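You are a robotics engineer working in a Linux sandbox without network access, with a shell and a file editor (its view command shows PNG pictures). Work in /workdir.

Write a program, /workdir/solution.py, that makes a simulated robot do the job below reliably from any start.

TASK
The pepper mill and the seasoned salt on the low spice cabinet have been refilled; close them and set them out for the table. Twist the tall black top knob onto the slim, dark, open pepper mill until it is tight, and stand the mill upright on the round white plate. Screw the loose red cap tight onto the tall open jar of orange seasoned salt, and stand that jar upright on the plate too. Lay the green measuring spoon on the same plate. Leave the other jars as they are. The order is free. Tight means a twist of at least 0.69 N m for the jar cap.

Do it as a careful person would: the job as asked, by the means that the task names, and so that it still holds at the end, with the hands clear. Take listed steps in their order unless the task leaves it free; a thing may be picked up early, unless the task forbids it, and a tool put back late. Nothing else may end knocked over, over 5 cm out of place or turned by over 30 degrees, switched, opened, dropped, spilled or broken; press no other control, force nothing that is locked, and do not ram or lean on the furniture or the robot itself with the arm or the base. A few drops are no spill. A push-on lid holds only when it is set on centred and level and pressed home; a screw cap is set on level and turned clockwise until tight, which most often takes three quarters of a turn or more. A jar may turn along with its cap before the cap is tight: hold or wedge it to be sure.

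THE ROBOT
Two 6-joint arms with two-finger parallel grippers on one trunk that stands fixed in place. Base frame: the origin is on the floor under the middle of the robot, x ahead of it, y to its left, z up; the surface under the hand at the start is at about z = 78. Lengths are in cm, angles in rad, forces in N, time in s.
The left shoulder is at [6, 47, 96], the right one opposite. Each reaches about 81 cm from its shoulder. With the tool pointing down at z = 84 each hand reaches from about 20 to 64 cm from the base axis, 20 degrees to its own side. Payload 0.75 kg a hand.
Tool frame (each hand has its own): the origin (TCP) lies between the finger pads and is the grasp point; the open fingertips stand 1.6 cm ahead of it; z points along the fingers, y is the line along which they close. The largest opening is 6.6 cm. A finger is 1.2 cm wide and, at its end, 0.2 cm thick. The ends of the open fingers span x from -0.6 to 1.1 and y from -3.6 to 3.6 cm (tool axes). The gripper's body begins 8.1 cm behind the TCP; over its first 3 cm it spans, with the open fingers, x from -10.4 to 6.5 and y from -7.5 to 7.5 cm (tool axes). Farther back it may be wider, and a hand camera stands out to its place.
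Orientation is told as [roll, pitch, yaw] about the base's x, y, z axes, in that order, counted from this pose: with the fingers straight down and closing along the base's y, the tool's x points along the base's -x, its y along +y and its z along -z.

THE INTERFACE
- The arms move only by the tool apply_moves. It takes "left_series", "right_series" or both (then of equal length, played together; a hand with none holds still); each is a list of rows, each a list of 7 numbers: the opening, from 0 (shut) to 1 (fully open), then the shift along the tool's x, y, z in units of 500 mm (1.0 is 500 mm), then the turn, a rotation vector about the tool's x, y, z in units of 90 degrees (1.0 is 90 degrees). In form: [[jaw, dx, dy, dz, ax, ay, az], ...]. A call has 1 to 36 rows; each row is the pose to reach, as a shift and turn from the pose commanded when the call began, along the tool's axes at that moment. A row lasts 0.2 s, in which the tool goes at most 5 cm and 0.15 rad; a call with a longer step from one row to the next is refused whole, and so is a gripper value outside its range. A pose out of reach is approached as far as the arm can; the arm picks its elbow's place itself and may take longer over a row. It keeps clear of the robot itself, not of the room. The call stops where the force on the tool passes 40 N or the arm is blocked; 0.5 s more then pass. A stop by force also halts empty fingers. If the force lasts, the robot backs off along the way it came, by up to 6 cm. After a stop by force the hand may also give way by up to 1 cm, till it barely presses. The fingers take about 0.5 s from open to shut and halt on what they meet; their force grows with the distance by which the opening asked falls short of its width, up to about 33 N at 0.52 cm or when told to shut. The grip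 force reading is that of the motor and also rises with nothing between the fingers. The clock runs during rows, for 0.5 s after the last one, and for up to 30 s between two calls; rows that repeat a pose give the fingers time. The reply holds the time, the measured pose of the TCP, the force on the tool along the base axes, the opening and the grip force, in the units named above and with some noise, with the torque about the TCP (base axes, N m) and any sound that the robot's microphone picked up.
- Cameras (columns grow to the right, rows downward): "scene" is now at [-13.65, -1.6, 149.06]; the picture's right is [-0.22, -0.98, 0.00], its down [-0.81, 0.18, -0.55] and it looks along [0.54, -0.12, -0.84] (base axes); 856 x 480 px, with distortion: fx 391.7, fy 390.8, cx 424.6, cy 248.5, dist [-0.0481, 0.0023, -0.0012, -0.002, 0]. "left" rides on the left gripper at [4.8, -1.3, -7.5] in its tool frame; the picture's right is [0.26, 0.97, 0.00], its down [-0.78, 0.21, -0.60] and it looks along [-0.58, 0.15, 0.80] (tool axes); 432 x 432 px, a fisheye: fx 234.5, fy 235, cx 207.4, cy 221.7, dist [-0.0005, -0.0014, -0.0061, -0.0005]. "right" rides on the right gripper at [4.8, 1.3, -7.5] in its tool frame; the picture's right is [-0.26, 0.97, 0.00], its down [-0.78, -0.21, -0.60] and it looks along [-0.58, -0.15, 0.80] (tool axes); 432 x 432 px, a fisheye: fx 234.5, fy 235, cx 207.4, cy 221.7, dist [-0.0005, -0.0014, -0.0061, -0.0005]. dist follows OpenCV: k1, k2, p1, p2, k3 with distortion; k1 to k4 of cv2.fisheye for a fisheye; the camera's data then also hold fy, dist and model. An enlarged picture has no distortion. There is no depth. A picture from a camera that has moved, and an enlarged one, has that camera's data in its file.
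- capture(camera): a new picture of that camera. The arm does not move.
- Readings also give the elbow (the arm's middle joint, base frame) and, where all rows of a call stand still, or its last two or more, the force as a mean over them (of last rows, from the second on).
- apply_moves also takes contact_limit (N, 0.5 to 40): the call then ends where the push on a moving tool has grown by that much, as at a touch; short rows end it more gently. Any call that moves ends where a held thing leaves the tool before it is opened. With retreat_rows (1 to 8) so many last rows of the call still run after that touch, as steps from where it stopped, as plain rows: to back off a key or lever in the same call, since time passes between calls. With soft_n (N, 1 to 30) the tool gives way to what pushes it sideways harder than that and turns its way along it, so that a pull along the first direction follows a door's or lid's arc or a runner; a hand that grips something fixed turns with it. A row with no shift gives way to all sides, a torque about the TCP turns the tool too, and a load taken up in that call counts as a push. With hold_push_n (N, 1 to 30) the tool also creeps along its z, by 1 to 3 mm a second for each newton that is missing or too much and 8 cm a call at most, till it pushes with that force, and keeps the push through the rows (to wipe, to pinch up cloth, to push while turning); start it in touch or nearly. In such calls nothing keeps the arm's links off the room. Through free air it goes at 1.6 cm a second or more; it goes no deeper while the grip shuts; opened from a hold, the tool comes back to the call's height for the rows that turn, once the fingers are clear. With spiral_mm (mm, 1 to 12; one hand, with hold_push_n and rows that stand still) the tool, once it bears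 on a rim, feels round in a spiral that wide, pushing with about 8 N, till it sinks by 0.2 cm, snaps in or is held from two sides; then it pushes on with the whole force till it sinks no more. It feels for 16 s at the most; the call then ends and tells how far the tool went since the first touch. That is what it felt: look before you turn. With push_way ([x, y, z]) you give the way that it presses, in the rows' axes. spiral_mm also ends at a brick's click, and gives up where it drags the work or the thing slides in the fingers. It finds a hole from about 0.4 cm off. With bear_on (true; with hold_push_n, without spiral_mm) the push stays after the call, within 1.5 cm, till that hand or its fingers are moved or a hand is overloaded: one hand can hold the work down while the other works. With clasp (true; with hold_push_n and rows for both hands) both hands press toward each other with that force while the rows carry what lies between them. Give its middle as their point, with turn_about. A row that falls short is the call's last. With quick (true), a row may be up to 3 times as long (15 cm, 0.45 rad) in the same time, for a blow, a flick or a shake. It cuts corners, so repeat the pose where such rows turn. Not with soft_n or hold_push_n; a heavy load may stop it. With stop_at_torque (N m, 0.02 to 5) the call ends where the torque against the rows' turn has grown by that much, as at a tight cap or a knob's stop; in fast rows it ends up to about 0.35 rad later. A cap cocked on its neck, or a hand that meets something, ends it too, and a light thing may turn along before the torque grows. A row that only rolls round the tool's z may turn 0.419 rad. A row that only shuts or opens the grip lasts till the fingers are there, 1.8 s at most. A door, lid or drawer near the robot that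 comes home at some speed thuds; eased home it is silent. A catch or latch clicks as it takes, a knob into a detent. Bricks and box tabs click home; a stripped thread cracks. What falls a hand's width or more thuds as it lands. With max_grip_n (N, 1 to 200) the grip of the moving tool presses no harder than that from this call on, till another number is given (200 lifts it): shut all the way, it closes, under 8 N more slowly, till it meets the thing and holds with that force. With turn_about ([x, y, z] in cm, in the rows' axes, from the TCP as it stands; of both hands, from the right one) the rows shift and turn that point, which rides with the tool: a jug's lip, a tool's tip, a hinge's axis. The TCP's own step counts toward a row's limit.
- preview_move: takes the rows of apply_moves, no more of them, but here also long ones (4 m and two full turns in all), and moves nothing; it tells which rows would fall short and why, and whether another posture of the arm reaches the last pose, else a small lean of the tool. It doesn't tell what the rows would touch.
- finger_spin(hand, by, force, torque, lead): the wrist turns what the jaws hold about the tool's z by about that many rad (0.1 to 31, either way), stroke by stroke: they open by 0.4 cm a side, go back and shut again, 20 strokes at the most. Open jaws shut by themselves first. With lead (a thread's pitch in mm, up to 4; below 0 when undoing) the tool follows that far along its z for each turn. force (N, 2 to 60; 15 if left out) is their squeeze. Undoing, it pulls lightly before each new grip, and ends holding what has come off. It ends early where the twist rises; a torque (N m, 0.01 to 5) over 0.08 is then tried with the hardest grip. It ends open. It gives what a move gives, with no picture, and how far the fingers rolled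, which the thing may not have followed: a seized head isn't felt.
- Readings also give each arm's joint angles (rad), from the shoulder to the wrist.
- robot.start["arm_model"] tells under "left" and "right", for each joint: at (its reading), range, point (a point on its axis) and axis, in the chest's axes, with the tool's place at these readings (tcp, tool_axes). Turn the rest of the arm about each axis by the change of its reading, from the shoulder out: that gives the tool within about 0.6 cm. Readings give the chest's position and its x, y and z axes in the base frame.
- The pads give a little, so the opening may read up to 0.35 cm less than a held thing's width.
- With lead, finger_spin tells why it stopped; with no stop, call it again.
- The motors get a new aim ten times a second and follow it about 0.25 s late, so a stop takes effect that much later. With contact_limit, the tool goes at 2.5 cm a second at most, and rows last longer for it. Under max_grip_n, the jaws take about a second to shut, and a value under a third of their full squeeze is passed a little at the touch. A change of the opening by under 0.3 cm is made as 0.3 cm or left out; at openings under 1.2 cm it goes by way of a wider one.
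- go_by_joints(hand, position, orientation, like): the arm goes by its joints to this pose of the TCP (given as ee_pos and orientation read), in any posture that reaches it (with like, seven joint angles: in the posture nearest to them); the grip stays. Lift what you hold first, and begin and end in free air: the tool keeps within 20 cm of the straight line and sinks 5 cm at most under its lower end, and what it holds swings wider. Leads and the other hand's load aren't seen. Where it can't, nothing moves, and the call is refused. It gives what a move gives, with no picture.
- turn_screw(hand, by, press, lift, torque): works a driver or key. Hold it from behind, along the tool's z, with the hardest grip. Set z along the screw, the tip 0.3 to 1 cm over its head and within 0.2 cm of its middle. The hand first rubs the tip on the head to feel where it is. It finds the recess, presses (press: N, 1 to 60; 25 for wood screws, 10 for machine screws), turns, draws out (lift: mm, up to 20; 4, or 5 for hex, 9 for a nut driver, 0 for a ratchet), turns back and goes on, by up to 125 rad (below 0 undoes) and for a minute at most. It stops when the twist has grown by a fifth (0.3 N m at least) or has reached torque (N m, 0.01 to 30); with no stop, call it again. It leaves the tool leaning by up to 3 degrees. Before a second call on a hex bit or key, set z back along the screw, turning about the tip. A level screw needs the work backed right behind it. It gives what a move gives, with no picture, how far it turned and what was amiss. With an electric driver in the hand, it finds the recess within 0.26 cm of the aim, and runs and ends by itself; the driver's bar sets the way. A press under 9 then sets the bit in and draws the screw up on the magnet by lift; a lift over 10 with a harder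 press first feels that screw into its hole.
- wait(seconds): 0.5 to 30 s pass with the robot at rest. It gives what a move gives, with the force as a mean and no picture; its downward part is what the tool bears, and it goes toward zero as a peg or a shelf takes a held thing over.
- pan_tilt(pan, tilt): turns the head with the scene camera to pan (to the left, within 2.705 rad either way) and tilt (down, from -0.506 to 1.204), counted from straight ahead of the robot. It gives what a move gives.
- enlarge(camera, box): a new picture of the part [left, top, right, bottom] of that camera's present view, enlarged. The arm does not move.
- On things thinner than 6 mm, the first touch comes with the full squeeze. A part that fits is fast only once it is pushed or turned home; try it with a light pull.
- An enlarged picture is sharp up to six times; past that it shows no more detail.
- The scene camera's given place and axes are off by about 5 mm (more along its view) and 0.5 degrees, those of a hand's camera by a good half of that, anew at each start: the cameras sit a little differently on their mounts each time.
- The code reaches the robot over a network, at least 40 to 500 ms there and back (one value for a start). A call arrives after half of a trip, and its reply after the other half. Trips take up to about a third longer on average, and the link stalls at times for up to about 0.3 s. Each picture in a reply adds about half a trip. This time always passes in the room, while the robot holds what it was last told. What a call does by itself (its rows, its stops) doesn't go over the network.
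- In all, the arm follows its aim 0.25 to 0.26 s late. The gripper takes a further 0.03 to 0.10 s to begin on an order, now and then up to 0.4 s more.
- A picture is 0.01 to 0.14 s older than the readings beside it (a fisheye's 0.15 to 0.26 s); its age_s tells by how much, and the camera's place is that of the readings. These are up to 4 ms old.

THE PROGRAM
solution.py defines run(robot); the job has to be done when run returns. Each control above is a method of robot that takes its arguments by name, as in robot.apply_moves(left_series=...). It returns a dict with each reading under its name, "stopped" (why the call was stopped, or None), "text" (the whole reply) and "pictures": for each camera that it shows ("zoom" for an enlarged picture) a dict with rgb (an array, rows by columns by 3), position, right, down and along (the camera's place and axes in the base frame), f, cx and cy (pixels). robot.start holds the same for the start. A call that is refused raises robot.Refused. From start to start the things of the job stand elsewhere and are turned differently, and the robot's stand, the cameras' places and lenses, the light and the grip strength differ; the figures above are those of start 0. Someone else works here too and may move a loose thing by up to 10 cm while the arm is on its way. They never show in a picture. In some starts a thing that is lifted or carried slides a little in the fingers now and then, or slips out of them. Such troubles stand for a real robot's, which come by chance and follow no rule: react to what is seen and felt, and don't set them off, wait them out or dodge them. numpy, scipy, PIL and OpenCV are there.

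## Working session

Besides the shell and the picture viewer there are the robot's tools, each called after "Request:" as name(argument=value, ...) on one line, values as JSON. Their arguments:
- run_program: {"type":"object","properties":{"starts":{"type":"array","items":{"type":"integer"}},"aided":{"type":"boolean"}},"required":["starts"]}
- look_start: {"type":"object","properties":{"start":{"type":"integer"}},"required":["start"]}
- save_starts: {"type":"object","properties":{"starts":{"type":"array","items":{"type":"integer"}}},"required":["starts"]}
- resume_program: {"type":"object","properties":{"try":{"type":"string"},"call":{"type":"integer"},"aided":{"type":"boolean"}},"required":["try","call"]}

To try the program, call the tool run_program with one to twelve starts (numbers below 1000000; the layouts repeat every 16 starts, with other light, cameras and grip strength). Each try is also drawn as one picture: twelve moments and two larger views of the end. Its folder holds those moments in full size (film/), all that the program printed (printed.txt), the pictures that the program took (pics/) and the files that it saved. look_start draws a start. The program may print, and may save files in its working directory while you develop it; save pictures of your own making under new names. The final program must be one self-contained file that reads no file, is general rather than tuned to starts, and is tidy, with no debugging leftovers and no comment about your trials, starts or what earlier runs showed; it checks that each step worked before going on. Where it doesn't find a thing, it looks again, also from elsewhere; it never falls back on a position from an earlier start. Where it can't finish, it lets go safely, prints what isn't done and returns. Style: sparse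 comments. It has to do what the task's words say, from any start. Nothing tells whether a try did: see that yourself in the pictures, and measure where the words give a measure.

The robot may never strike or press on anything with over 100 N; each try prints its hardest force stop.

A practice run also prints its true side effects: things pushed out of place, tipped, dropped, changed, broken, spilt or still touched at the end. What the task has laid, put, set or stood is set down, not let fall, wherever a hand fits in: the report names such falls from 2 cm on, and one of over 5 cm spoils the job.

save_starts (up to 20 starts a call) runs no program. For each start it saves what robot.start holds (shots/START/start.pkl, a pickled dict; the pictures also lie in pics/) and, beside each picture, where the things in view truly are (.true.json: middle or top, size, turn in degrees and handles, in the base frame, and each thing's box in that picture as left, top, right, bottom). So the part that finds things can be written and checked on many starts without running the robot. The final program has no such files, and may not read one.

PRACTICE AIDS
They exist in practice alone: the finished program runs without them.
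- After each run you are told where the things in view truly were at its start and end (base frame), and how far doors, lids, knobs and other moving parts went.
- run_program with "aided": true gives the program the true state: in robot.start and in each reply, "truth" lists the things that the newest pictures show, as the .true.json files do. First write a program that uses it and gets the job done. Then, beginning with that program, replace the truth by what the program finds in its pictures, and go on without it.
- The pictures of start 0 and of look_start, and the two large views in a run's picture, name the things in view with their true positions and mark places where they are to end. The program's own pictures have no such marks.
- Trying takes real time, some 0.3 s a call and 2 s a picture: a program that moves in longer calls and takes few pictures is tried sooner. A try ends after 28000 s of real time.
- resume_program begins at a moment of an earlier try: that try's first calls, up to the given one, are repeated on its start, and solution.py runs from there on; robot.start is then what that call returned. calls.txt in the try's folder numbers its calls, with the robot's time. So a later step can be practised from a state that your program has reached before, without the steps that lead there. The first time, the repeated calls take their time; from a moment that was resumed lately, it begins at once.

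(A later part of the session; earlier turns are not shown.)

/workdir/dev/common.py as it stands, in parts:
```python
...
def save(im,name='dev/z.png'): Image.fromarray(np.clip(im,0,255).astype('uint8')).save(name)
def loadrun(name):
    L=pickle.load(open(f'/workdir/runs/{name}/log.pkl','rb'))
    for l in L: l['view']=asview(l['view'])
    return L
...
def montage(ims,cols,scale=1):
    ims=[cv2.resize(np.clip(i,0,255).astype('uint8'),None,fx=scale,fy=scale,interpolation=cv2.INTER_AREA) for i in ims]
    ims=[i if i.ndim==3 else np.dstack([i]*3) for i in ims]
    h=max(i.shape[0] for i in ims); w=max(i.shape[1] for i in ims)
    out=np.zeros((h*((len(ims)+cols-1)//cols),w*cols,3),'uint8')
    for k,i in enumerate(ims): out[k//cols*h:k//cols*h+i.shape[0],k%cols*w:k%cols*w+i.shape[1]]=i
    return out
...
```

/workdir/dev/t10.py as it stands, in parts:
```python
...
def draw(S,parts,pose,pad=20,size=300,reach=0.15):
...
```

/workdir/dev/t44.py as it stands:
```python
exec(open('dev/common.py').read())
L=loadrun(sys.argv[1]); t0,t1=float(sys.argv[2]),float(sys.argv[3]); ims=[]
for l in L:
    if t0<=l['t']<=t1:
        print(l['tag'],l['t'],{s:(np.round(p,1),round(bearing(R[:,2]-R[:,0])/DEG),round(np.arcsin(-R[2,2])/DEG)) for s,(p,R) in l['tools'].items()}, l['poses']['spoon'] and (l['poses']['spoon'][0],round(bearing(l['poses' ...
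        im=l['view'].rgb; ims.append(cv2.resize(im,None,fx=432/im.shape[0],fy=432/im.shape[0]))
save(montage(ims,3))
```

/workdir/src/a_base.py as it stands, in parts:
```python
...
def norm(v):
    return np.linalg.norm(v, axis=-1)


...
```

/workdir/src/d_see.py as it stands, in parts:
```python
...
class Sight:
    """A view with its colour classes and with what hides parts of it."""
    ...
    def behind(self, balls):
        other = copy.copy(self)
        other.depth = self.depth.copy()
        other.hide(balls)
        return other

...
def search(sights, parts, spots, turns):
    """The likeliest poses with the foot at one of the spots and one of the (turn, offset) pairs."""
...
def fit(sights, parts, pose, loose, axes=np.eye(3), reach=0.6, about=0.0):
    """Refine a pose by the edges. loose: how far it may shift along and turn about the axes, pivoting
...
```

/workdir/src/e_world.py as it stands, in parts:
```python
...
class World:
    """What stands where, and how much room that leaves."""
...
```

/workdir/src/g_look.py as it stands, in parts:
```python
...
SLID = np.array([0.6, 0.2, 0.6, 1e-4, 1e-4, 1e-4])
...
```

```bash
cd /workdir && sed -n 1,56p runs/021_start31/notes.txt | cut -c1-200; sed -n 76,120p runs/021_start31/notes.txt | cut -c1-200; ls runs/021_start31/film
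```

```text
calibration [2.72 3.38 3.24 2.96 2.85 2.5  2.39 3.64 3.82 3.69 7.25 5.68 3.33 4.16]
  search plate [56.3   0.94 78.  ] [ 0. -0.  1.] 0.76 0.86 54
  search salt jar [32.07  8.81 78.  ] [-0.  0.  1.] 0.66 0.75 52
  search pepper mill [28.74 15.88 78.  ] [0. 0. 1.] 0.21 0.22 36
  search red cap [33.13 17.6  78.  ] [0. 0. 1.] 0.75 0.80 30
  search knob [32.33  2.62 78.  ] [-0. -0.  1.] 0.65 0.80 36
  search spoon [ 32.44 -20.24  78.  ] [-0.  0.  1.] 0.60 0.83 48
  search pepper mill [ 44.39 -35.06  78.  ] [0. 0. 1.] 0.12 0.20 36
  search pepper mill [39.29 22.63 79.47] [-0.78 -0.63  0.  ] 0.44 0.34 24
STEP 148.6 lay spoon
  refit spoon [ 32.42 -19.73  78.  ] moved [-0.02  0.51  0.  ] 0.38 48
  refit spoon [ 32.4  -20.22  78.  ] moved [-0.03  0.02  0.  ] 0.50 96
grasp spoon right pitch 42 miss [0.04 0.13 0.24] width 1.0 
  grip spoon [2.33 0.09 1.13] change [ 0.45  0.09 -0.25] turn [ 0. -0.  0.] 0.78 56
put spoon [54.68 -1.71 79.21] miss [ 0.17  0.15 -0.34] 
  -> 
  refit pepper mill [39.23 22.54 79.47] moved [-0.06 -0.09 -0.01] 0.25 7
  search pepper mill [28.75 15.88 78.  ] [0. 0. 1.] 0.21 0.22 36
make way ('red cap', 'left', array([29., -5., 78.])) 52.7 from 84.0
STEP 212.4 move red cap
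grasp red cap left pitch 60 miss [-0.06 -0.04  0.02] width 4.9 
  grip red cap [0.8  0.05 1.93] change [-0.17  0.06 -0.05] turn [-0. -0.  0.] 0.74 30
  refit pepper mill [39.29 22.63 79.47] moved [0. 0. 0.] 0.00 6
  search pepper mill [38.85  8.33 78.  ] [0. 0. 1.] 0.31 0.53 14
put red cap [29. -5. 78.] miss [ 0.05 -0.12  0.2 ] 
  -> 
  refit pepper mill [39.29 22.63 79.47] moved [0. 0. 0.] 0.00 36
  search pepper mill [24.89 -4.52 78.  ] [ 0. -0.  1.] 0.21 0.22 36
  refit pepper mill [39.29 22.63 79.47] moved [0. 0. 0.] 0.00 72
  search pepper mill [ 44.44 -35.13  78.  ] [0. 0. 1.] 0.11 0.20 36
  search pepper mill [ 34.24 -11.03  79.54] [-0.66  0.76  0.  ] 0.42 0.47 29
STEP 285.9 close salt jar
grasp red cap left pitch 90 miss [ 0.14 -0.11 -0.1 ] width 4.94 
  grip red cap [-0.02  0.11  1.79] change [-0.2   0.11 -0.11] turn [0. 0. 0.] 0.80 30
  rings [ 0.09 -0.02 16.8 ] 0.60
    0.1 [-0.01  0.01  0.03] 
    -0.15 [ 0.08 -0.19  0.04] 
    -0.35 [0.19 0.05 0.11] 
    -0.55 [ 0.05 -0.06  0.07] 
    -0.9 [ 0.04 -0.11 -0.03] 
    -1.5 [ 0.01 -0.07  0.1 ] 
    -1.850000000000002 [-0.01 -0.04  0.22] 
  top [-0.13 -0.01  0.07] 0.83 30
  refit pepper mill [ 34.24 -11.03  79.54] moved [0. 0. 0.] 0.00 36
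  search pepper mill [ 44.45 -35.13  78.  ] [0. 0. 1.] 0.11 0.20 36
  refit pepper mill [ 34.24 -11.03  79.54] moved [0. 0. 0.] 0.00 72
  search pepper mill [ 44.41 -35.08  78.  ] [0. 0. 1.] 0.12 0.20 36
  search pepper mill [43.75 16.75 79.87] [-0.41 -0.91  0.  ] 0.37 0.48 16
STEP 364.1 tighten salt jar
grasp salt jar right pitch 10 miss [ 0.02  0.01 -0.06] width 5.5 
  top [ 0.01 -0.09  0.  ] 0.83 30
stroke 4.94 30.8 idle 0.04 
  -> True 271 [0.06 0.06 0.05 0.04 0.36 0.52 0.72 0.82 0.64 0.81 0.97 1.04] 
  refit pepper mill [43.75 16.75 79.87] moved [0. 0. 0.] 0.00 0
  search pepper mill [ 44.49 -35.15  78.  ] [0. 0. 1.] 0.11 0.20 36
STEP 473.9 stand salt jar
  -> 
STEP 600.2 close pepper mill
grasp knob right pitch 90 miss [-0.06 -0.   -0.16] width 3.15 
  grip knob [-0.15  0.01  2.92] change [-0.09 -0.    0.08] turn [-0. -0. -0.] 0.68 30
  rings [ 0.12 -0.09  8.77] 0.79
    0.1 [-0.04  0.03 -0.1 ] 
    -0.15 [ 0.14  0.12 -0.02] 
    -0.35 [ 0.04 -0.06  0.04] 
    -0.55 [0.   0.02 0.09] 
    -0.9 [ 0.01  0.09 -0.  ] 
    -1.5 [-0.01  0.07 -0.03] 
    -3.170000000000001 [-0.06  0.03  0.17] 
  top [-0.24 -0.12  0.  ] 0.63 36
  refit pepper mill [ 31.66 -20.28  78.  ] moved [-0.34 -0.07  0.  ] 0.82 50
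STEP 663.1 tighten pepper mill
grasp pepper mill left pitch 10 miss [ 0.03 -0.09  0.08] width 3.55 
  top [-0.01  0.06  0.09] 0.59 36
stroke 3.19 30.5 idle 0.05 
stroke 3.18 31.1 idle 0.05 
  -> True 296 [0.22 0.31 0.29 0.22 0.34 0.4  0.35 0.52 0.72 0.72 0.67 0.61] 
  refit pepper mill [ 31.32 -20.31  78.  ] moved [-0.4  0.2  0. ] 0.85 50
make way ('pepper mill', 'left', array([ 32., -11.,  78.])) 8.5 from 14.0
STEP 798.6 move pepper mill
grasp pepper mill left pitch 15 miss [-0.03  0.02 -0.04] width 3.55 
  grip pepper mill [6.64 0.11 2.33] change [ 0.16  0.09 -0.07] turn [ 0.  0. -0.] 0.68 87
put pepper mill [ 32. -11.  78.] miss [ 0.04 -0.05 -0.09] 
  -> 
STEP 850.5 stand pepper mill
grasp pepper mill right pitch 45 miss [ 0.04  0.09 -0.08] width 3.49 
  grip pepper mill [4.91 0.04 5.62] change [0.11 0.08 0.36] turn [ 0. -0. -0.] 0.79 68
  refit salt jar [53.56  3.79 78.5 ] moved [-0.32 -0.04  0.  ] 0.83 65
  refit spoon [55.   -1.55 79.01] moved [ 0.37 -0.03 -0.39] 0.91 59
put pepper mill [59.82 -2.78 78.57] miss [-0.07  0.27 -0.18] 
  -> 
  refit pepper mill [59.8  -2.46 78.56] moved [-0.02  0.32 -0.01] 0.78 50
00_0s.png
01_39s.png
02_69s.png
03_109s.png
04_159s.png
05_205s.png
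06_294s.png
07_364s.png
08_506s.png
09_701s.png
10_778s.png
11_910s.png
```

```bash
cd /workdir && python3 dev/t44.py 021_start31 120 150 | cut -c1-200; cat dev/common.py
```

```text
scene 138.2 {'left': (array([ 20. ,  34.6, 112.7]), 1, 89), 'right': (array([ 20.8, -32.9, 112.8]), 5, 88)} None
left 144.4 {'left': (array([ 27.9,  12.1, 104.7]), 0, 89), 'right': (array([ 20.7, -33. , 112.8]), 5, 88)} (array([ 32.44, -20.24,  78.  ]), -99)
import json,pickle,glob,sys
from PIL import Image
for f in sorted(glob.glob('/workdir/src/[a-z]_*.py')): exec(compile(open(f).read(),f,'exec'))
np.set_printoptions(precision=2,suppress=True,linewidth=200)
def loadpic(path):
    d=json.load(open(path+'.json')); d['rgb']=np.array(Image.open(path+'.png').convert('RGB')); return View(d)
def asview(d):
    v=object.__new__(View); v.__dict__.update(d); return v
def save(im,name='dev/z.png'): Image.fromarray(np.clip(im,0,255).astype('uint8')).save(name)
def loadrun(name):
    L=pickle.load(open(f'/workdir/runs/{name}/log.pkl','rb'))
    for l in L: l['view']=asview(l['view'])
    return L
def truthof(r):
    out={}
    for t in r['truth']:
        n=t['name']
        if n=='jar cap': n={51:'cap',50:'cap',33:'knob'}.get(int(round(10*t['size'][0])),'other')
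        out[{'peppercorns jar':'mill','seasoned salt jar':'salt','dinner plate':'plate','teaspoon measure':'spoon'}.get(n,n)]=t
    return out
def montage(ims,cols,scale=1):
    ims=[cv2.resize(np.clip(i,0,255).astype('uint8'),None,fx=scale,fy=scale,interpolation=cv2.INTER_AREA) for i in ims]
    ims=[i if i.ndim==3 else np.dstack([i]*3) for i in ims]
    h=max(i.shape[0] for i in ims); w=max(i.shape[1] for i in ims)
    out=np.zeros((h*((len(ims)+cols-1)//cols),w*cols,3),'uint8')
    for k,i in enumerate(ims): out[k//cols*h:k//cols*h+i.shape[0],k%cols*w:k%cols*w+i.shape[1]]=i
    return out
S9=[0,1,2,3,5,7,9,11,12,15]
```

View /workdir/dev/z.png

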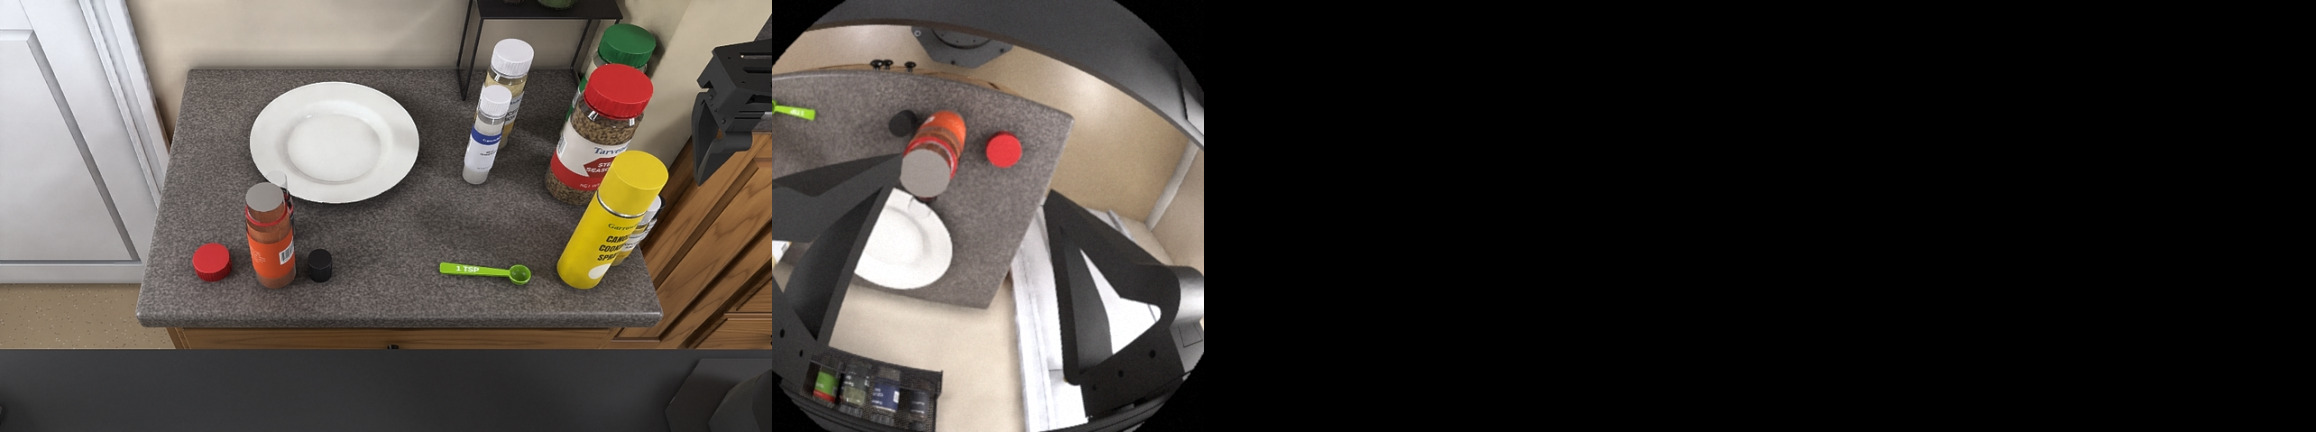

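```bash
cd /workdir && python3 dev/t44.py 021_start22 595 650 | cut -c1-200; tail -12 runs/021_start22/notes.txt | cut -c1-200; cat dev/t45.py
```

```text
scene 595.0 {'left': (array([ 20.1,  34. , 113. ]), 0, 90), 'right': (array([ 19.8, -34.2, 112.8]), 0, 90)} (array([50.21, 10.59, 78.59]), 30)
left 603.0 {'left': (array([28. , -4.3, 91.3]), -75, 60), 'right': (array([ 19.8, -34.2, 112.8]), 0, 90)} (array([50.29, 10.6 , 78.66]), 30)
left 619.5 {'left': (array([50.4,  6.9, 90.6]), -45, 60), 'right': (array([ 19.8, -34.3, 112.9]), 0, 90)} (array([50.29, 10.6 , 78.66]), 30)
scene 619.5 {'left': (array([50.4,  6.9, 90.6]), -45, 60), 'right': (array([ 19.8, -34.3, 112.9]), 0, 90)} (array([50.29, 10.6 , 78.66]), 30)
scene 637.9 {'left': (array([ 20. ,  33.9, 112.9]), 0, 90), 'right': (array([ 19.8, -34.3, 112.9]), 0, 90)} (array([50.29, 10.63, 78.67]), 30)
left 647.0 {'left': (array([32.9, 25. , 95.2]), -60, 61), 'right': (array([ 19.8, -34.3, 112.9]), 0, 90)} (array([50.28, 10.61, 78.67]), 30)
put spoon [50.21 10.59 78.59] miss [ 0.07 -0.02  0.13] 
  -> 
STEP 595.0 stand pepper mill
grasp pepper mill left pitch 60 miss [0.01 0.08 0.04] width 3.48 
  grip pepper mill [4.65 0.04 5.55] change [ 1.25  0.04 -0.93] turn [ 0. -0. -0.] 0.25 66
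put pepper mill [50.68  6.66 78.57] miss [ 0.69 -0.63  2.1 ] 
  -> 
STEP 637.9 stand salt jar
grasp salt jar left pitch 60 miss [0.05 0.07 0.04] width 5.47 
  grip salt jar [ 5.66  0.08 10.1 ] change [0.09 0.06 0.01] turn [ 0. -0. -0.] 0.76 88
put salt jar [48.58 15.4  78.57] miss [ 0.12 -0.08 -0.04] 
  -> 
exec(open('dev/t10.py').read())
ims=[]
for run,t in [a.split(':') for a in sys.argv[1:]]:
    L=loadrun(run); l=min((l for l in L if l['tag']!='scene'),key=lambda l:abs(l['t']-float(t)))
    W=World(); m=W.mill; m.closed=True; S=Sight(l['view'],l['balls']); pose=l['poses']['pepper mill']
    ims.append(l['view'].rgb); ims.append(draw(S,m.parts,pose,size=432,reach=0.5))
    p2,share,n=fit([S],m.parts,pose,STANDING,reach=0.8); print(l['t'],l['view'].p-pose[0],p2[0]-pose[0],share)
    ims.append(draw(S,m.parts,p2,size=432))
    p2,share,n=fit([S],m.parts,pose,np.array([1,1,1,1e-4,1e-4,1e-4]),reach=0.8); print('  free z',p2[0]-pose[0],share)
    ims.append(draw(S,m.parts,p2,size=432))
save(montage(ims,4))
```

View /workdir/dev/z.png

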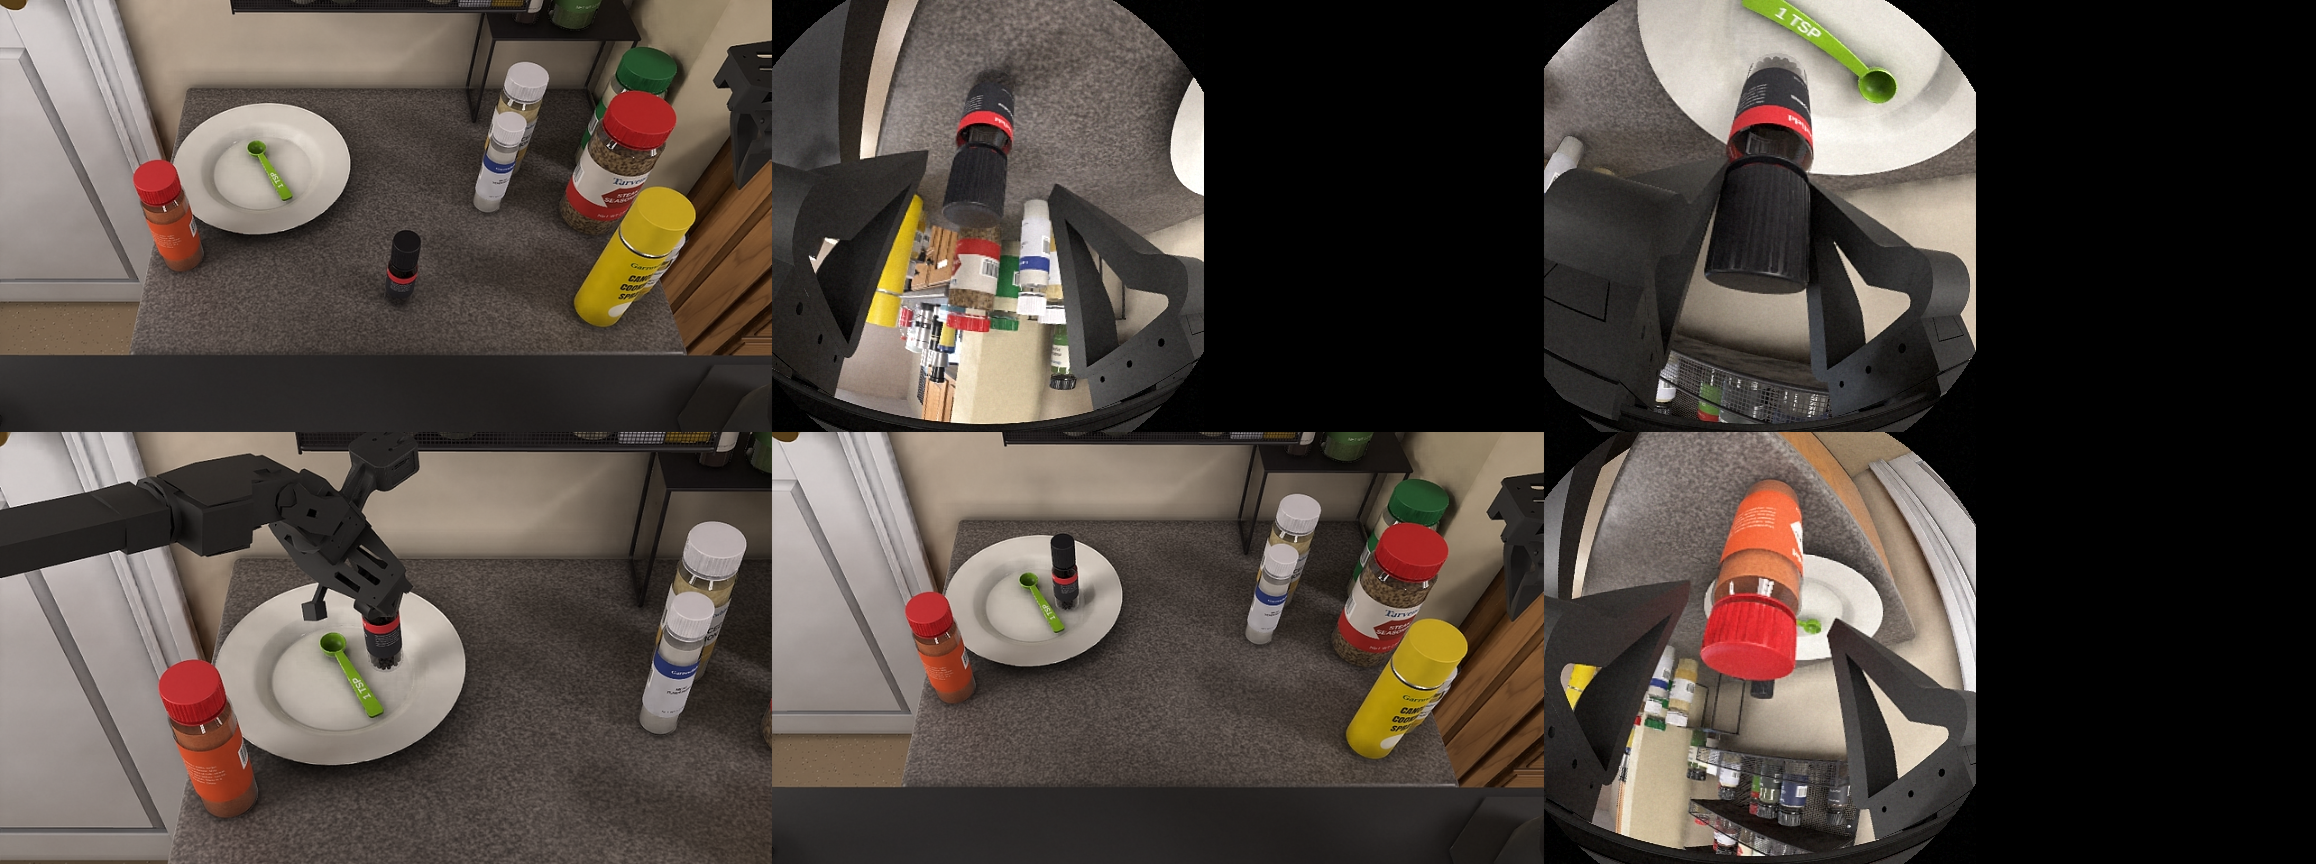

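```bash
cd /workdir && for r in runs/021_*; do echo "== $r"; awk '/STEP/{exit} /search/{print}' $r/notes.txt | sed 's/  search //; s/\[ *-\?0\. .*\] / /' | cut -c1-60 | tr '\n' ';'; echo; awk '/STEP/{s=1} s&&/search/{print}' $r/notes.txt | head -3 | cut -c1-100; done; grep -h '  grip' runs/02[01]_*/notes.txt | awk '{print}' | python3 -c "
import sys,re,numpy as np
for l in sys.stdin:
    m=re.search(r'change \[(.*?)\] turn \[(.*?)\] (\S+)',l); c=np.array(m[1].split(),float); t=np.array(m[2].split(),float)
    if np.linalg.norm(c)>0.6 or np.linalg.norm(t)>3 or float(m[3])<0.5: print(l[:130].rstrip())
"
```

```text
== runs/021_start20
plate [51.21 -5.87 78.  ]  0.83 0.92 56;salt jar [40.84 13.25 78.  ]  0.74 0.84 52;pepper mill [ 26.05 -10.49  78.  ]  0.62 0.71 36;red cap [28.65 11.63 78.  ]  0.75 0.83 30;knob [27.3  -3.34 78.  ]  0.69 0.85 36;spoon [ 24.51 -25.2   78.  ]  0.64 0.81 48;
== runs/021_start21
plate [56.29  0.16 78.  ]  0.77 0.92 54;salt jar [44.13 20.91 78.  ]  0.57 0.68 52;pepper mill [33.82 -7.48 78.  ]  0.55 0.71 36;red cap [33.28 17.1  78.  ]  0.71 0.83 30;knob [32.31  2.09 78.  ]  0.74 0.88 36;spoon [ 40.49 -21.72  78.  ]  0.49 0.79 48;
== runs/021_start22
plate [50.65 11.78 78.  ]  0.68 0.82 56;salt jar [28.14  8.8  78.  ]  0.53 0.60 52;pepper mill [28.69 -7.58 78.  ]  0.64 0.76 36;red cap [27.78 16.86 78.  ]  0.75 0.80 30;knob [26.84  1.89 78.  ]  0.64 0.76 36;spoon [ 38.21 -19.52  78.  ]  0.58 0.77 48;
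== runs/021_start23
plate [52.91  2.94 78.  ]  0.72 0.85 55;salt jar [32.35  3.96 78.  ]  0.47 0.56 52;pepper mill [ 32.98 -11.62  78.  ]  0.58 0.71 36;red cap [28.19 12.36 78.  ]  0.73 0.83 30;knob [27.18 -2.62 78.  ]  0.74 0.88 36;spoon [ 28.76 -27.89  78.  ]  0.37 0.79 48;
== runs/021_start24
plate [50.87 -0.17 78.  ]  0.75 0.84 56;salt jar [33.91  9.87 78.  ]  0.71 0.77 52;pepper mill [33.46 -8.71 78.  ]  0.55 0.68 36;red cap [27.91 16.89 78.  ]  0.75 0.77 30;knob [26.87  1.89 78.  ]  0.75 0.85 36;spoon [ 27.72 -22.93  78.  ]  0.71 0.87 48;
== runs/021_start25
plate [50.97 -4.9  78.  ]  0.80 0.85 56;salt jar [32.58  4.82 78.  ]  0.29 0.28 52;pepper mill [ 33.49 -11.86  78.  ]  0.62 0.76 36;red cap [27.96 12.12 78.  ]  0.75 0.80 30;knob [26.94 -2.87 78.  ]  0.68 0.80 36;spoon [ 25.79 -12.54  78.  ]  0.72 0.83 48;salt jar [29.05  4.43 78.  ]  0.58 0.69 105;
== runs/021_start26
plate [51.77 -0.41 78.  ]  0.82 0.92 56;salt jar [39.73 17.81 78.  ]  0.71 0.86 52;pepper mill [27.83 -6.69 78.  ]  0.61 0.76 36;red cap [28.84 16.77 78.  ]  0.75 0.77 30;knob [27.71  1.77 78.  ]  0.71 0.83 36;spoon [ 33.21 -18.99  78.  ]  0.55 0.70 48;
== runs/021_start27
plate [51.22 -0.79 78.  ]  0.74 0.84 56;salt jar [34.29  9.47 78.  ]  0.68 0.74 52;pepper mill [23.6  -4.04 78.  ]  0.59 0.73 36;red cap [28.43 16.56 78.  ]  0.75 0.80 30;knob [27.18  1.58 78.  ]  0.75 0.80 36;spoon [ 25.02 -15.42  78.  ]  0.70 0.77 38;
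== runs/021_start28
plate [51.1  -4.28 78.  ]  0.82 0.92 55;salt jar [35.94 14.63 78.  ]  0.76 0.89 52;pepper mill [ 28.88 -10.35  78.  ]  0.61 0.73 36;red cap [27.88 12.42 78.  ]  0.75 0.80 30;knob [27.09 -2.59 78.  ]  0.74 0.88 36;spoon [ 25.69 -21.44  78.  ]  0.58 0.74 41;
  search spoon [48.34 -8.44 78.56] [-0. -0.  1.] 0.19 0.21 29
  search spoon [48.32 -8.47 78.56] [ 0. -0.  1.] 0.20 0.21 28
== runs/021_start29
plate [50.65  0.92 78.  ]  0.78 0.87 56;salt jar [37.25 20.81 78.  ]  0.70 0.75 52;pepper mill [33.79 -0.51 78.  ]  0.51 0.76 36;red cap [27.42 17.55 78.  ]  0.75 0.80 30;knob [26.66  2.55 78.  ]  0.73 0.83 36;spoon [ 34.73 -21.2   78.  ]  0.65 0.89 48;
== runs/021_start30
plate [51.29 -0.46 78.  ]  0.80 0.92 56;salt jar [36.42 17.99 78.  ]  0.58 0.72 52;pepper mill [29.99 -4.37 78.  ]  0.59 0.73 36;red cap [28.4  16.75 78.  ]  0.73 0.83 30;knob [27.27  1.76 78.  ]  0.73 0.88 36;spoon [ 27.15 -18.83  78.  ]  0.74 0.85 48;
== runs/021_start31
plate [56.3   0.94 78.  ]  0.76 0.86 54;salt jar [32.07  8.81 78.  ]  0.66 0.75 52;pepper mill [28.74 15.88 78.  ]  0.21 0.22 36;red cap [33.13 17.6  78.  ]  0.75 0.80 30;knob [32.33  2.62 78.  ]  0.65 0.80 36;spoon [ 32.44 -20.24  78.  ]  0.60 0.83 48;pepper mill [ 44.39 -35.06  78.  ]  0.12 0.20 36;pepper mill [39.29 22.63 79.47] [-0.78 -0.63  0.  ] 0.44 0.3;
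  search pepper mill [28.75 15.88 78.  ] [0. 0. 1.] 0.21 0.22 36
  search pepper mill [38.85  8.33 78.  ] [0. 0. 1.] 0.31 0.53 14
  search pepper mill [24.89 -4.52 78.  ] [ 0. -0.  1.] 0.21 0.22 36
  grip salt jar [10.88 -0.06  3.54] change [0.11 0.05 0.03] turn [-0.  0.  0.] 0.38 93
  grip pepper mill [3.71 0.19 7.04] change [0.24 0.2  0.65] turn [-0. -0.  0.] 0.70 69
  grip salt jar [11.78  0.06  3.75] change [1.28 0.04 0.28] turn [-0.  0.  0.] 0.45 89
  grip salt jar [10.98  0.09  3.76] change [0.54 0.05 0.26] turn [ 0.  0. -0.] 0.81 84
  grip pepper mill [5.86 0.11 4.98] change [-0.17  0.08  0.98] turn [ 0.  0. -0.] 0.69 49
  grip spoon [-0.23  0.06  2.38] change [-0.6   0.06  0.01] turn [-0. -0. -0.] 0.64 58
  grip salt jar [10.02 -0.05  5.66] change [ 0.53 -0.04 -0.38] turn [-0. -0.  0.] 0.60 91
  grip spoon [2.76 0.   0.45] change [ 1.06  0.   -0.99] turn [ 0. -0.  0.] 0.68 60
  grip salt jar [ 6.81 -0.03 11.73] change [1.19 0.03 1.78] turn [-0. -0.  0.] 0.68 89
  grip salt jar [10.14  0.02  5.87] change [ 0.54  0.06 -0.26] turn [-0.  0.  0.] 0.66 91
  grip spoon [2.08 0.1  0.96] change [ 0.39  0.1  -0.63] turn [-0.  0. -0.] 0.65 64
  grip pepper mill [4.65 0.04 5.55] change [ 1.25  0.04 -0.93] turn [ 0. -0. -0.] 0.25 66
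  grip pepper mill [6.85 0.02 2.91] change [ 0.32 -0.01  0.53] turn [ 0.   -1.41 -0.  ] 0.72 75
  grip salt jar [10.77  0.    3.62] change [0.06 0.   0.17] turn [-0.  0.  0.] 0.47 93
  grip pepper mill [5.93 0.12 4.72] change [-0.1   0.07  0.87] turn [ 0.  0. -0.] 0.62 48
  grip knob [-0.23  0.01  2.54] change [-0.14  0.01 -0.52] turn [-0.   -8.57 -0.  ] 0.86 30
  grip pepper mill [5.59 0.01 5.03] change [-0.7 -0.   1.1] turn [ 0.  0. -0.] 0.57 48
```

```bash
cd /workdir && grep -n -B3 -A6 'change \[-0.7 -0.   1.1\]\|change \[-0.1   0.07  0.87\]\|change \[-0.17  0.08  0.98\]\|-8.57' runs/02[01]_*/notes.txt | cut -c6-170; cat dev/t10.py
```

```text
020_start3/notes.txt-43-  refit pepper mill [ 29.92 -11.18  78.  ] moved [-0.59  0.56  0.  ] 0.69 50
020_start3/notes.txt-44-STEP 370.3 stand pepper mill
020_start3/notes.txt-45-grasp pepper mill right pitch 30 miss [0.04 0.07 0.14] width 3.55 pepper mill [30.6, -11.1, 84.2] yaw 126 tilt 0
020_start3/notes.txt:46:  grip pepper mill [5.86 0.11 4.98] change [-0.17  0.08  0.98] turn [ 0.  0. -0.] 0.69 49
020_start3/notes.txt-47-put pepper mill [53.8  -9.08 78.57] miss [-0.07  0.01 -0.02] pepper mill [53.4, -8.6, 84.8] yaw 55 tilt 0
020_start3/notes.txt-48-  -> pepper mill [53.3, -8.7, 84.8] yaw 55 tilt 0
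020_start3/notes.txt-49-  refit pepper mill [52.69 -9.06 78.45] moved [-1.11  0.03 -0.12] 0.84 50
020_start3/notes.txt-50-STEP 418.4 tighten salt jar
020_start3/notes.txt-51-  refit salt jar [39.68 17.1  78.  ] moved [0.69 0.77 0.  ] 0.58 48
020_start3/notes.txt-52-grasp salt jar right pitch 10 miss [ 0.03  0.01 -0.16] width 5.34 salt jar [39.8, 16.6, 86.4] yaw 3 tilt 0

021_start28/notes.txt-44-  refit pepper mill [ 28.59 -10.2   78.  ] moved [-0.17  0.49  0.  ] 0.80 50
021_start28/notes.txt-45-STEP 369.6 stand pepper mill
021_start28/notes.txt-46-grasp pepper mill right pitch 30 miss [0.1  0.11 0.07] width 3.46 
021_start28/notes.txt:47:  grip pepper mill [5.93 0.12 4.72] change [-0.1   0.07  0.87] turn [ 0.  0. -0.] 0.62 48
021_start28/notes.txt-48-put pepper mill [55.25 -7.28 78.57] miss [-0.05  0.01 -0.1 ] 
021_start28/notes.txt-49-  -> 
021_start28/notes.txt-50-  refit pepper mill [54.63 -7.16 78.47] moved [-0.62  0.12 -0.1 ] 0.80 50
021_start28/notes.txt-51-STEP 415.9 tighten salt jar
021_start28/notes.txt-52-grasp salt jar right pitch 10 miss [0.07 0.15 0.12] width 5.41 
021_start28/notes.txt-53-  top [-0.08 -0.29 -0.01] 0.83 30

021_start30/notes.txt-24-  top [-0.24  0.01  0.11] 0.80 30
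021_start30/notes.txt-25-STEP 233.7 close pepper mill
021_start30/notes.txt-26-grasp knob right pitch 90 miss [-0.05 -0.08  0.07] width 3.12 
021_start30/notes.txt:27:  grip knob [-0.23  0.01  2.54] change [-0.14  0.01 -0.52] turn [-0.   -8.57 -0.  ] 0.86 30
021_start30/notes.txt-28-  rings [-0.02  0.    8.77] 1.11
021_start30/notes.txt-29-    0.1 [0.14 0.16 0.31] 
021_start30/notes.txt-30-    -0.15 [-0.09  0.09  0.12] 
021_start30/notes.txt-31-    -0.35 [-0.03 -0.11 -0.08] 
021_start30/notes.txt-32-    -0.55 [-0.03 -0.08 -0.06] 
021_start30/notes.txt-33-    -0.9 [ 0.02 -0.13 -0.08] 

021_start30/notes.txt-43-  refit pepper mill [30.02 -4.88 78.  ] moved [ 0.31 -0.48  0.  ] 0.75 50
021_start30/notes.txt-44-STEP 398.9 stand pepper mill
021_start30/notes.txt-45-grasp pepper mill right pitch 30 miss [-0.    0.21  0.33] width 3.55 
021_start30/notes.txt:46:  grip pepper mill [5.59 0.01 5.03] change [-0.7 -0.   1.1] turn [ 0.  0. -0.] 0.57 48
021_start30/notes.txt-47-put pepper mill [54.95 -4.04 78.57] miss [0.14 0.21 0.15] 
021_start30/notes.txt-48-  -> 
021_start30/notes.txt-49-  refit pepper mill [54.01 -3.79 78.53] moved [-0.94  0.25 -0.04] 0.80 50
021_start30/notes.txt-50-STEP 455.5 tighten salt jar
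021_start30/notes.txt-51-  refit salt jar [37.07 18.96 78.  ] moved [0.82 1.01 0.  ] 0.64 48
021_start30/notes.txt-52-grasp salt jar right pitch 10 miss [0.07 0.07 0.08] width 5.15 
exec(open('dev/common.py').read())
class FakeArm:
    def __init__(s,side,errors): s.side=side; s.errors=errors
    pose_at=Arm.pose_at
def sights_of(L):
    err=[l for l in L if l['tag']=='scene'][0]['errors']; out=[]
    for l in L:
        balls=[arm_balls(FakeArm(s,err[s]), l['q'] if l.get('side')==s else np.delete(l['r'][f'{s}_joint angles'],2), hand_balls(s,6.6)) for s in SIDE]
        S=Sight(l['view'],np.vstack(balls)); S.tag=l['tag']; out.append(S)
    return out
def draw(S,parts,pose,pad=20,size=300,reach=0.15):
    im=S.view.rgb.copy(); P=[];E=[]
    for part in parts:
        _,px,n,sc,ok=(a[0] for a in outline_in(S,part,pose[0][None],pose[1])); P+=list(px[ok]); E+=list(edges(S,part,pose,reach)[2])
    if len(P)<5: return None
    P=np.array(P); c=(P.min(0)+P.max(0))/2; h=np.ptp(P,axis=0).max()/2*1.25+4; k=size/(2*h)
    im=im*np.where(S.depth<900,0.75,1)[...,None]+np.where(S.depth<900,25,0)[...,None]*np.array([0,0.3,1])
    im=cv2.warpAffine(im.astype('uint8'),np.array([[k,0,(h-c[0])*k],[0,k,(h-c[1])*k]]),(size,size),flags=cv2.INTER_CUBIC)
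    for p in P: cv2.circle(im,tuple(np.round((p-c+h)*k).astype(int).tolist()),2,(0,255,255),-1)
    for p in E: cv2.circle(im,tuple(np.round((p-c+h)*k).astype(int).tolist()),1,(255,255,0),-1)
    return im
def truth_start(s):
    T={}
    for f in sorted(glob.glob(f'shots/{s%16}/pics/*.true.json')):
        d=json.load(open(f)); d=d if isinstance(d,list) else d.get('things',d)
        T.update({k:v for k,v in truthof({'truth':[t for t in d if t['name']!='jar cap' or t['centre'][2]<81]}).items()})
    return T
```

```bash
cd /workdir && cat > dev/t50.py <<'EOF'
exec(open('dev/t10.py').read())
def cases(runs):
    for run in runs:
        L=loadrun(run)
        for a,b in zip(L,L[1:]):
            if a['tag']!='scene' and b['tag']=='scene' and abs(a['t']-b['t'])<0.3:
                tool=a['tools'][a['tag']]
                W=World()
                for t in W.things: t.pose=a['poses'][t.name]
                held=[t for t in W.things if t.pose is not None and t.pose[0][2]>81.5]
                if not held: continue
                thing=held[0]
                notes=[l.split() for l in open(f'runs/{run}/notes.txt') if l.startswith('STEP') and float(l.split()[1])<a['t']]
                for v in W.vessels:
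                    key=v.name.split()[-1]
                    v.closed=any(n[2]=='close' and n[-1]==key for n in notes); v.tight=any(n[2]=='tighten' and n[-1]==key for n in notes)
                balls=W.balls(but=[thing])
                S=[Sight(l['view'],l['balls']).behind(balls) for l in (a,b)]
                yield run,a['t'],thing,tool,S
if __name__=='__main__' and len(sys.argv)>1 and ':' in sys.argv[1]:
    ims=[]
    for arg in sys.argv[1:]:
        run,t=arg.split(':')
        run,t,thing,tool,S=min(cases([run]),key=lambda c:abs(c[1]-float(t)))
        pose=thing.pose
        for s in S: ims.append(draw(s,thing.parts,pose,size=400,reach=0.5))
        for reach in (1.2,0.5): pose,share,n=fit(S,thing.parts,pose,SLID,tool[1],reach,0)
        print(run,t,thing.name,pose[0]-thing.pose[0],share,n)
        for s in S: ims.append(draw(s,thing.parts,pose,size=400))
    save(montage([i if i is not None else np.zeros((400,400,3)) for i in ims],4))
EOF
python3 dev/t50.py 020_start3:395 021_start30:425 021_start22:619
```

```text
020_start3 403.8 pepper mill [ 0.92 -0.16 -0.35] 0.6862745098039216 46
021_start30 434.8 pepper mill [1.3  0.   0.07] 0.5510204081632653 44
021_start22 619.5 pepper mill [-1.07  1.12  0.18] 0.25396825396825395 58
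```

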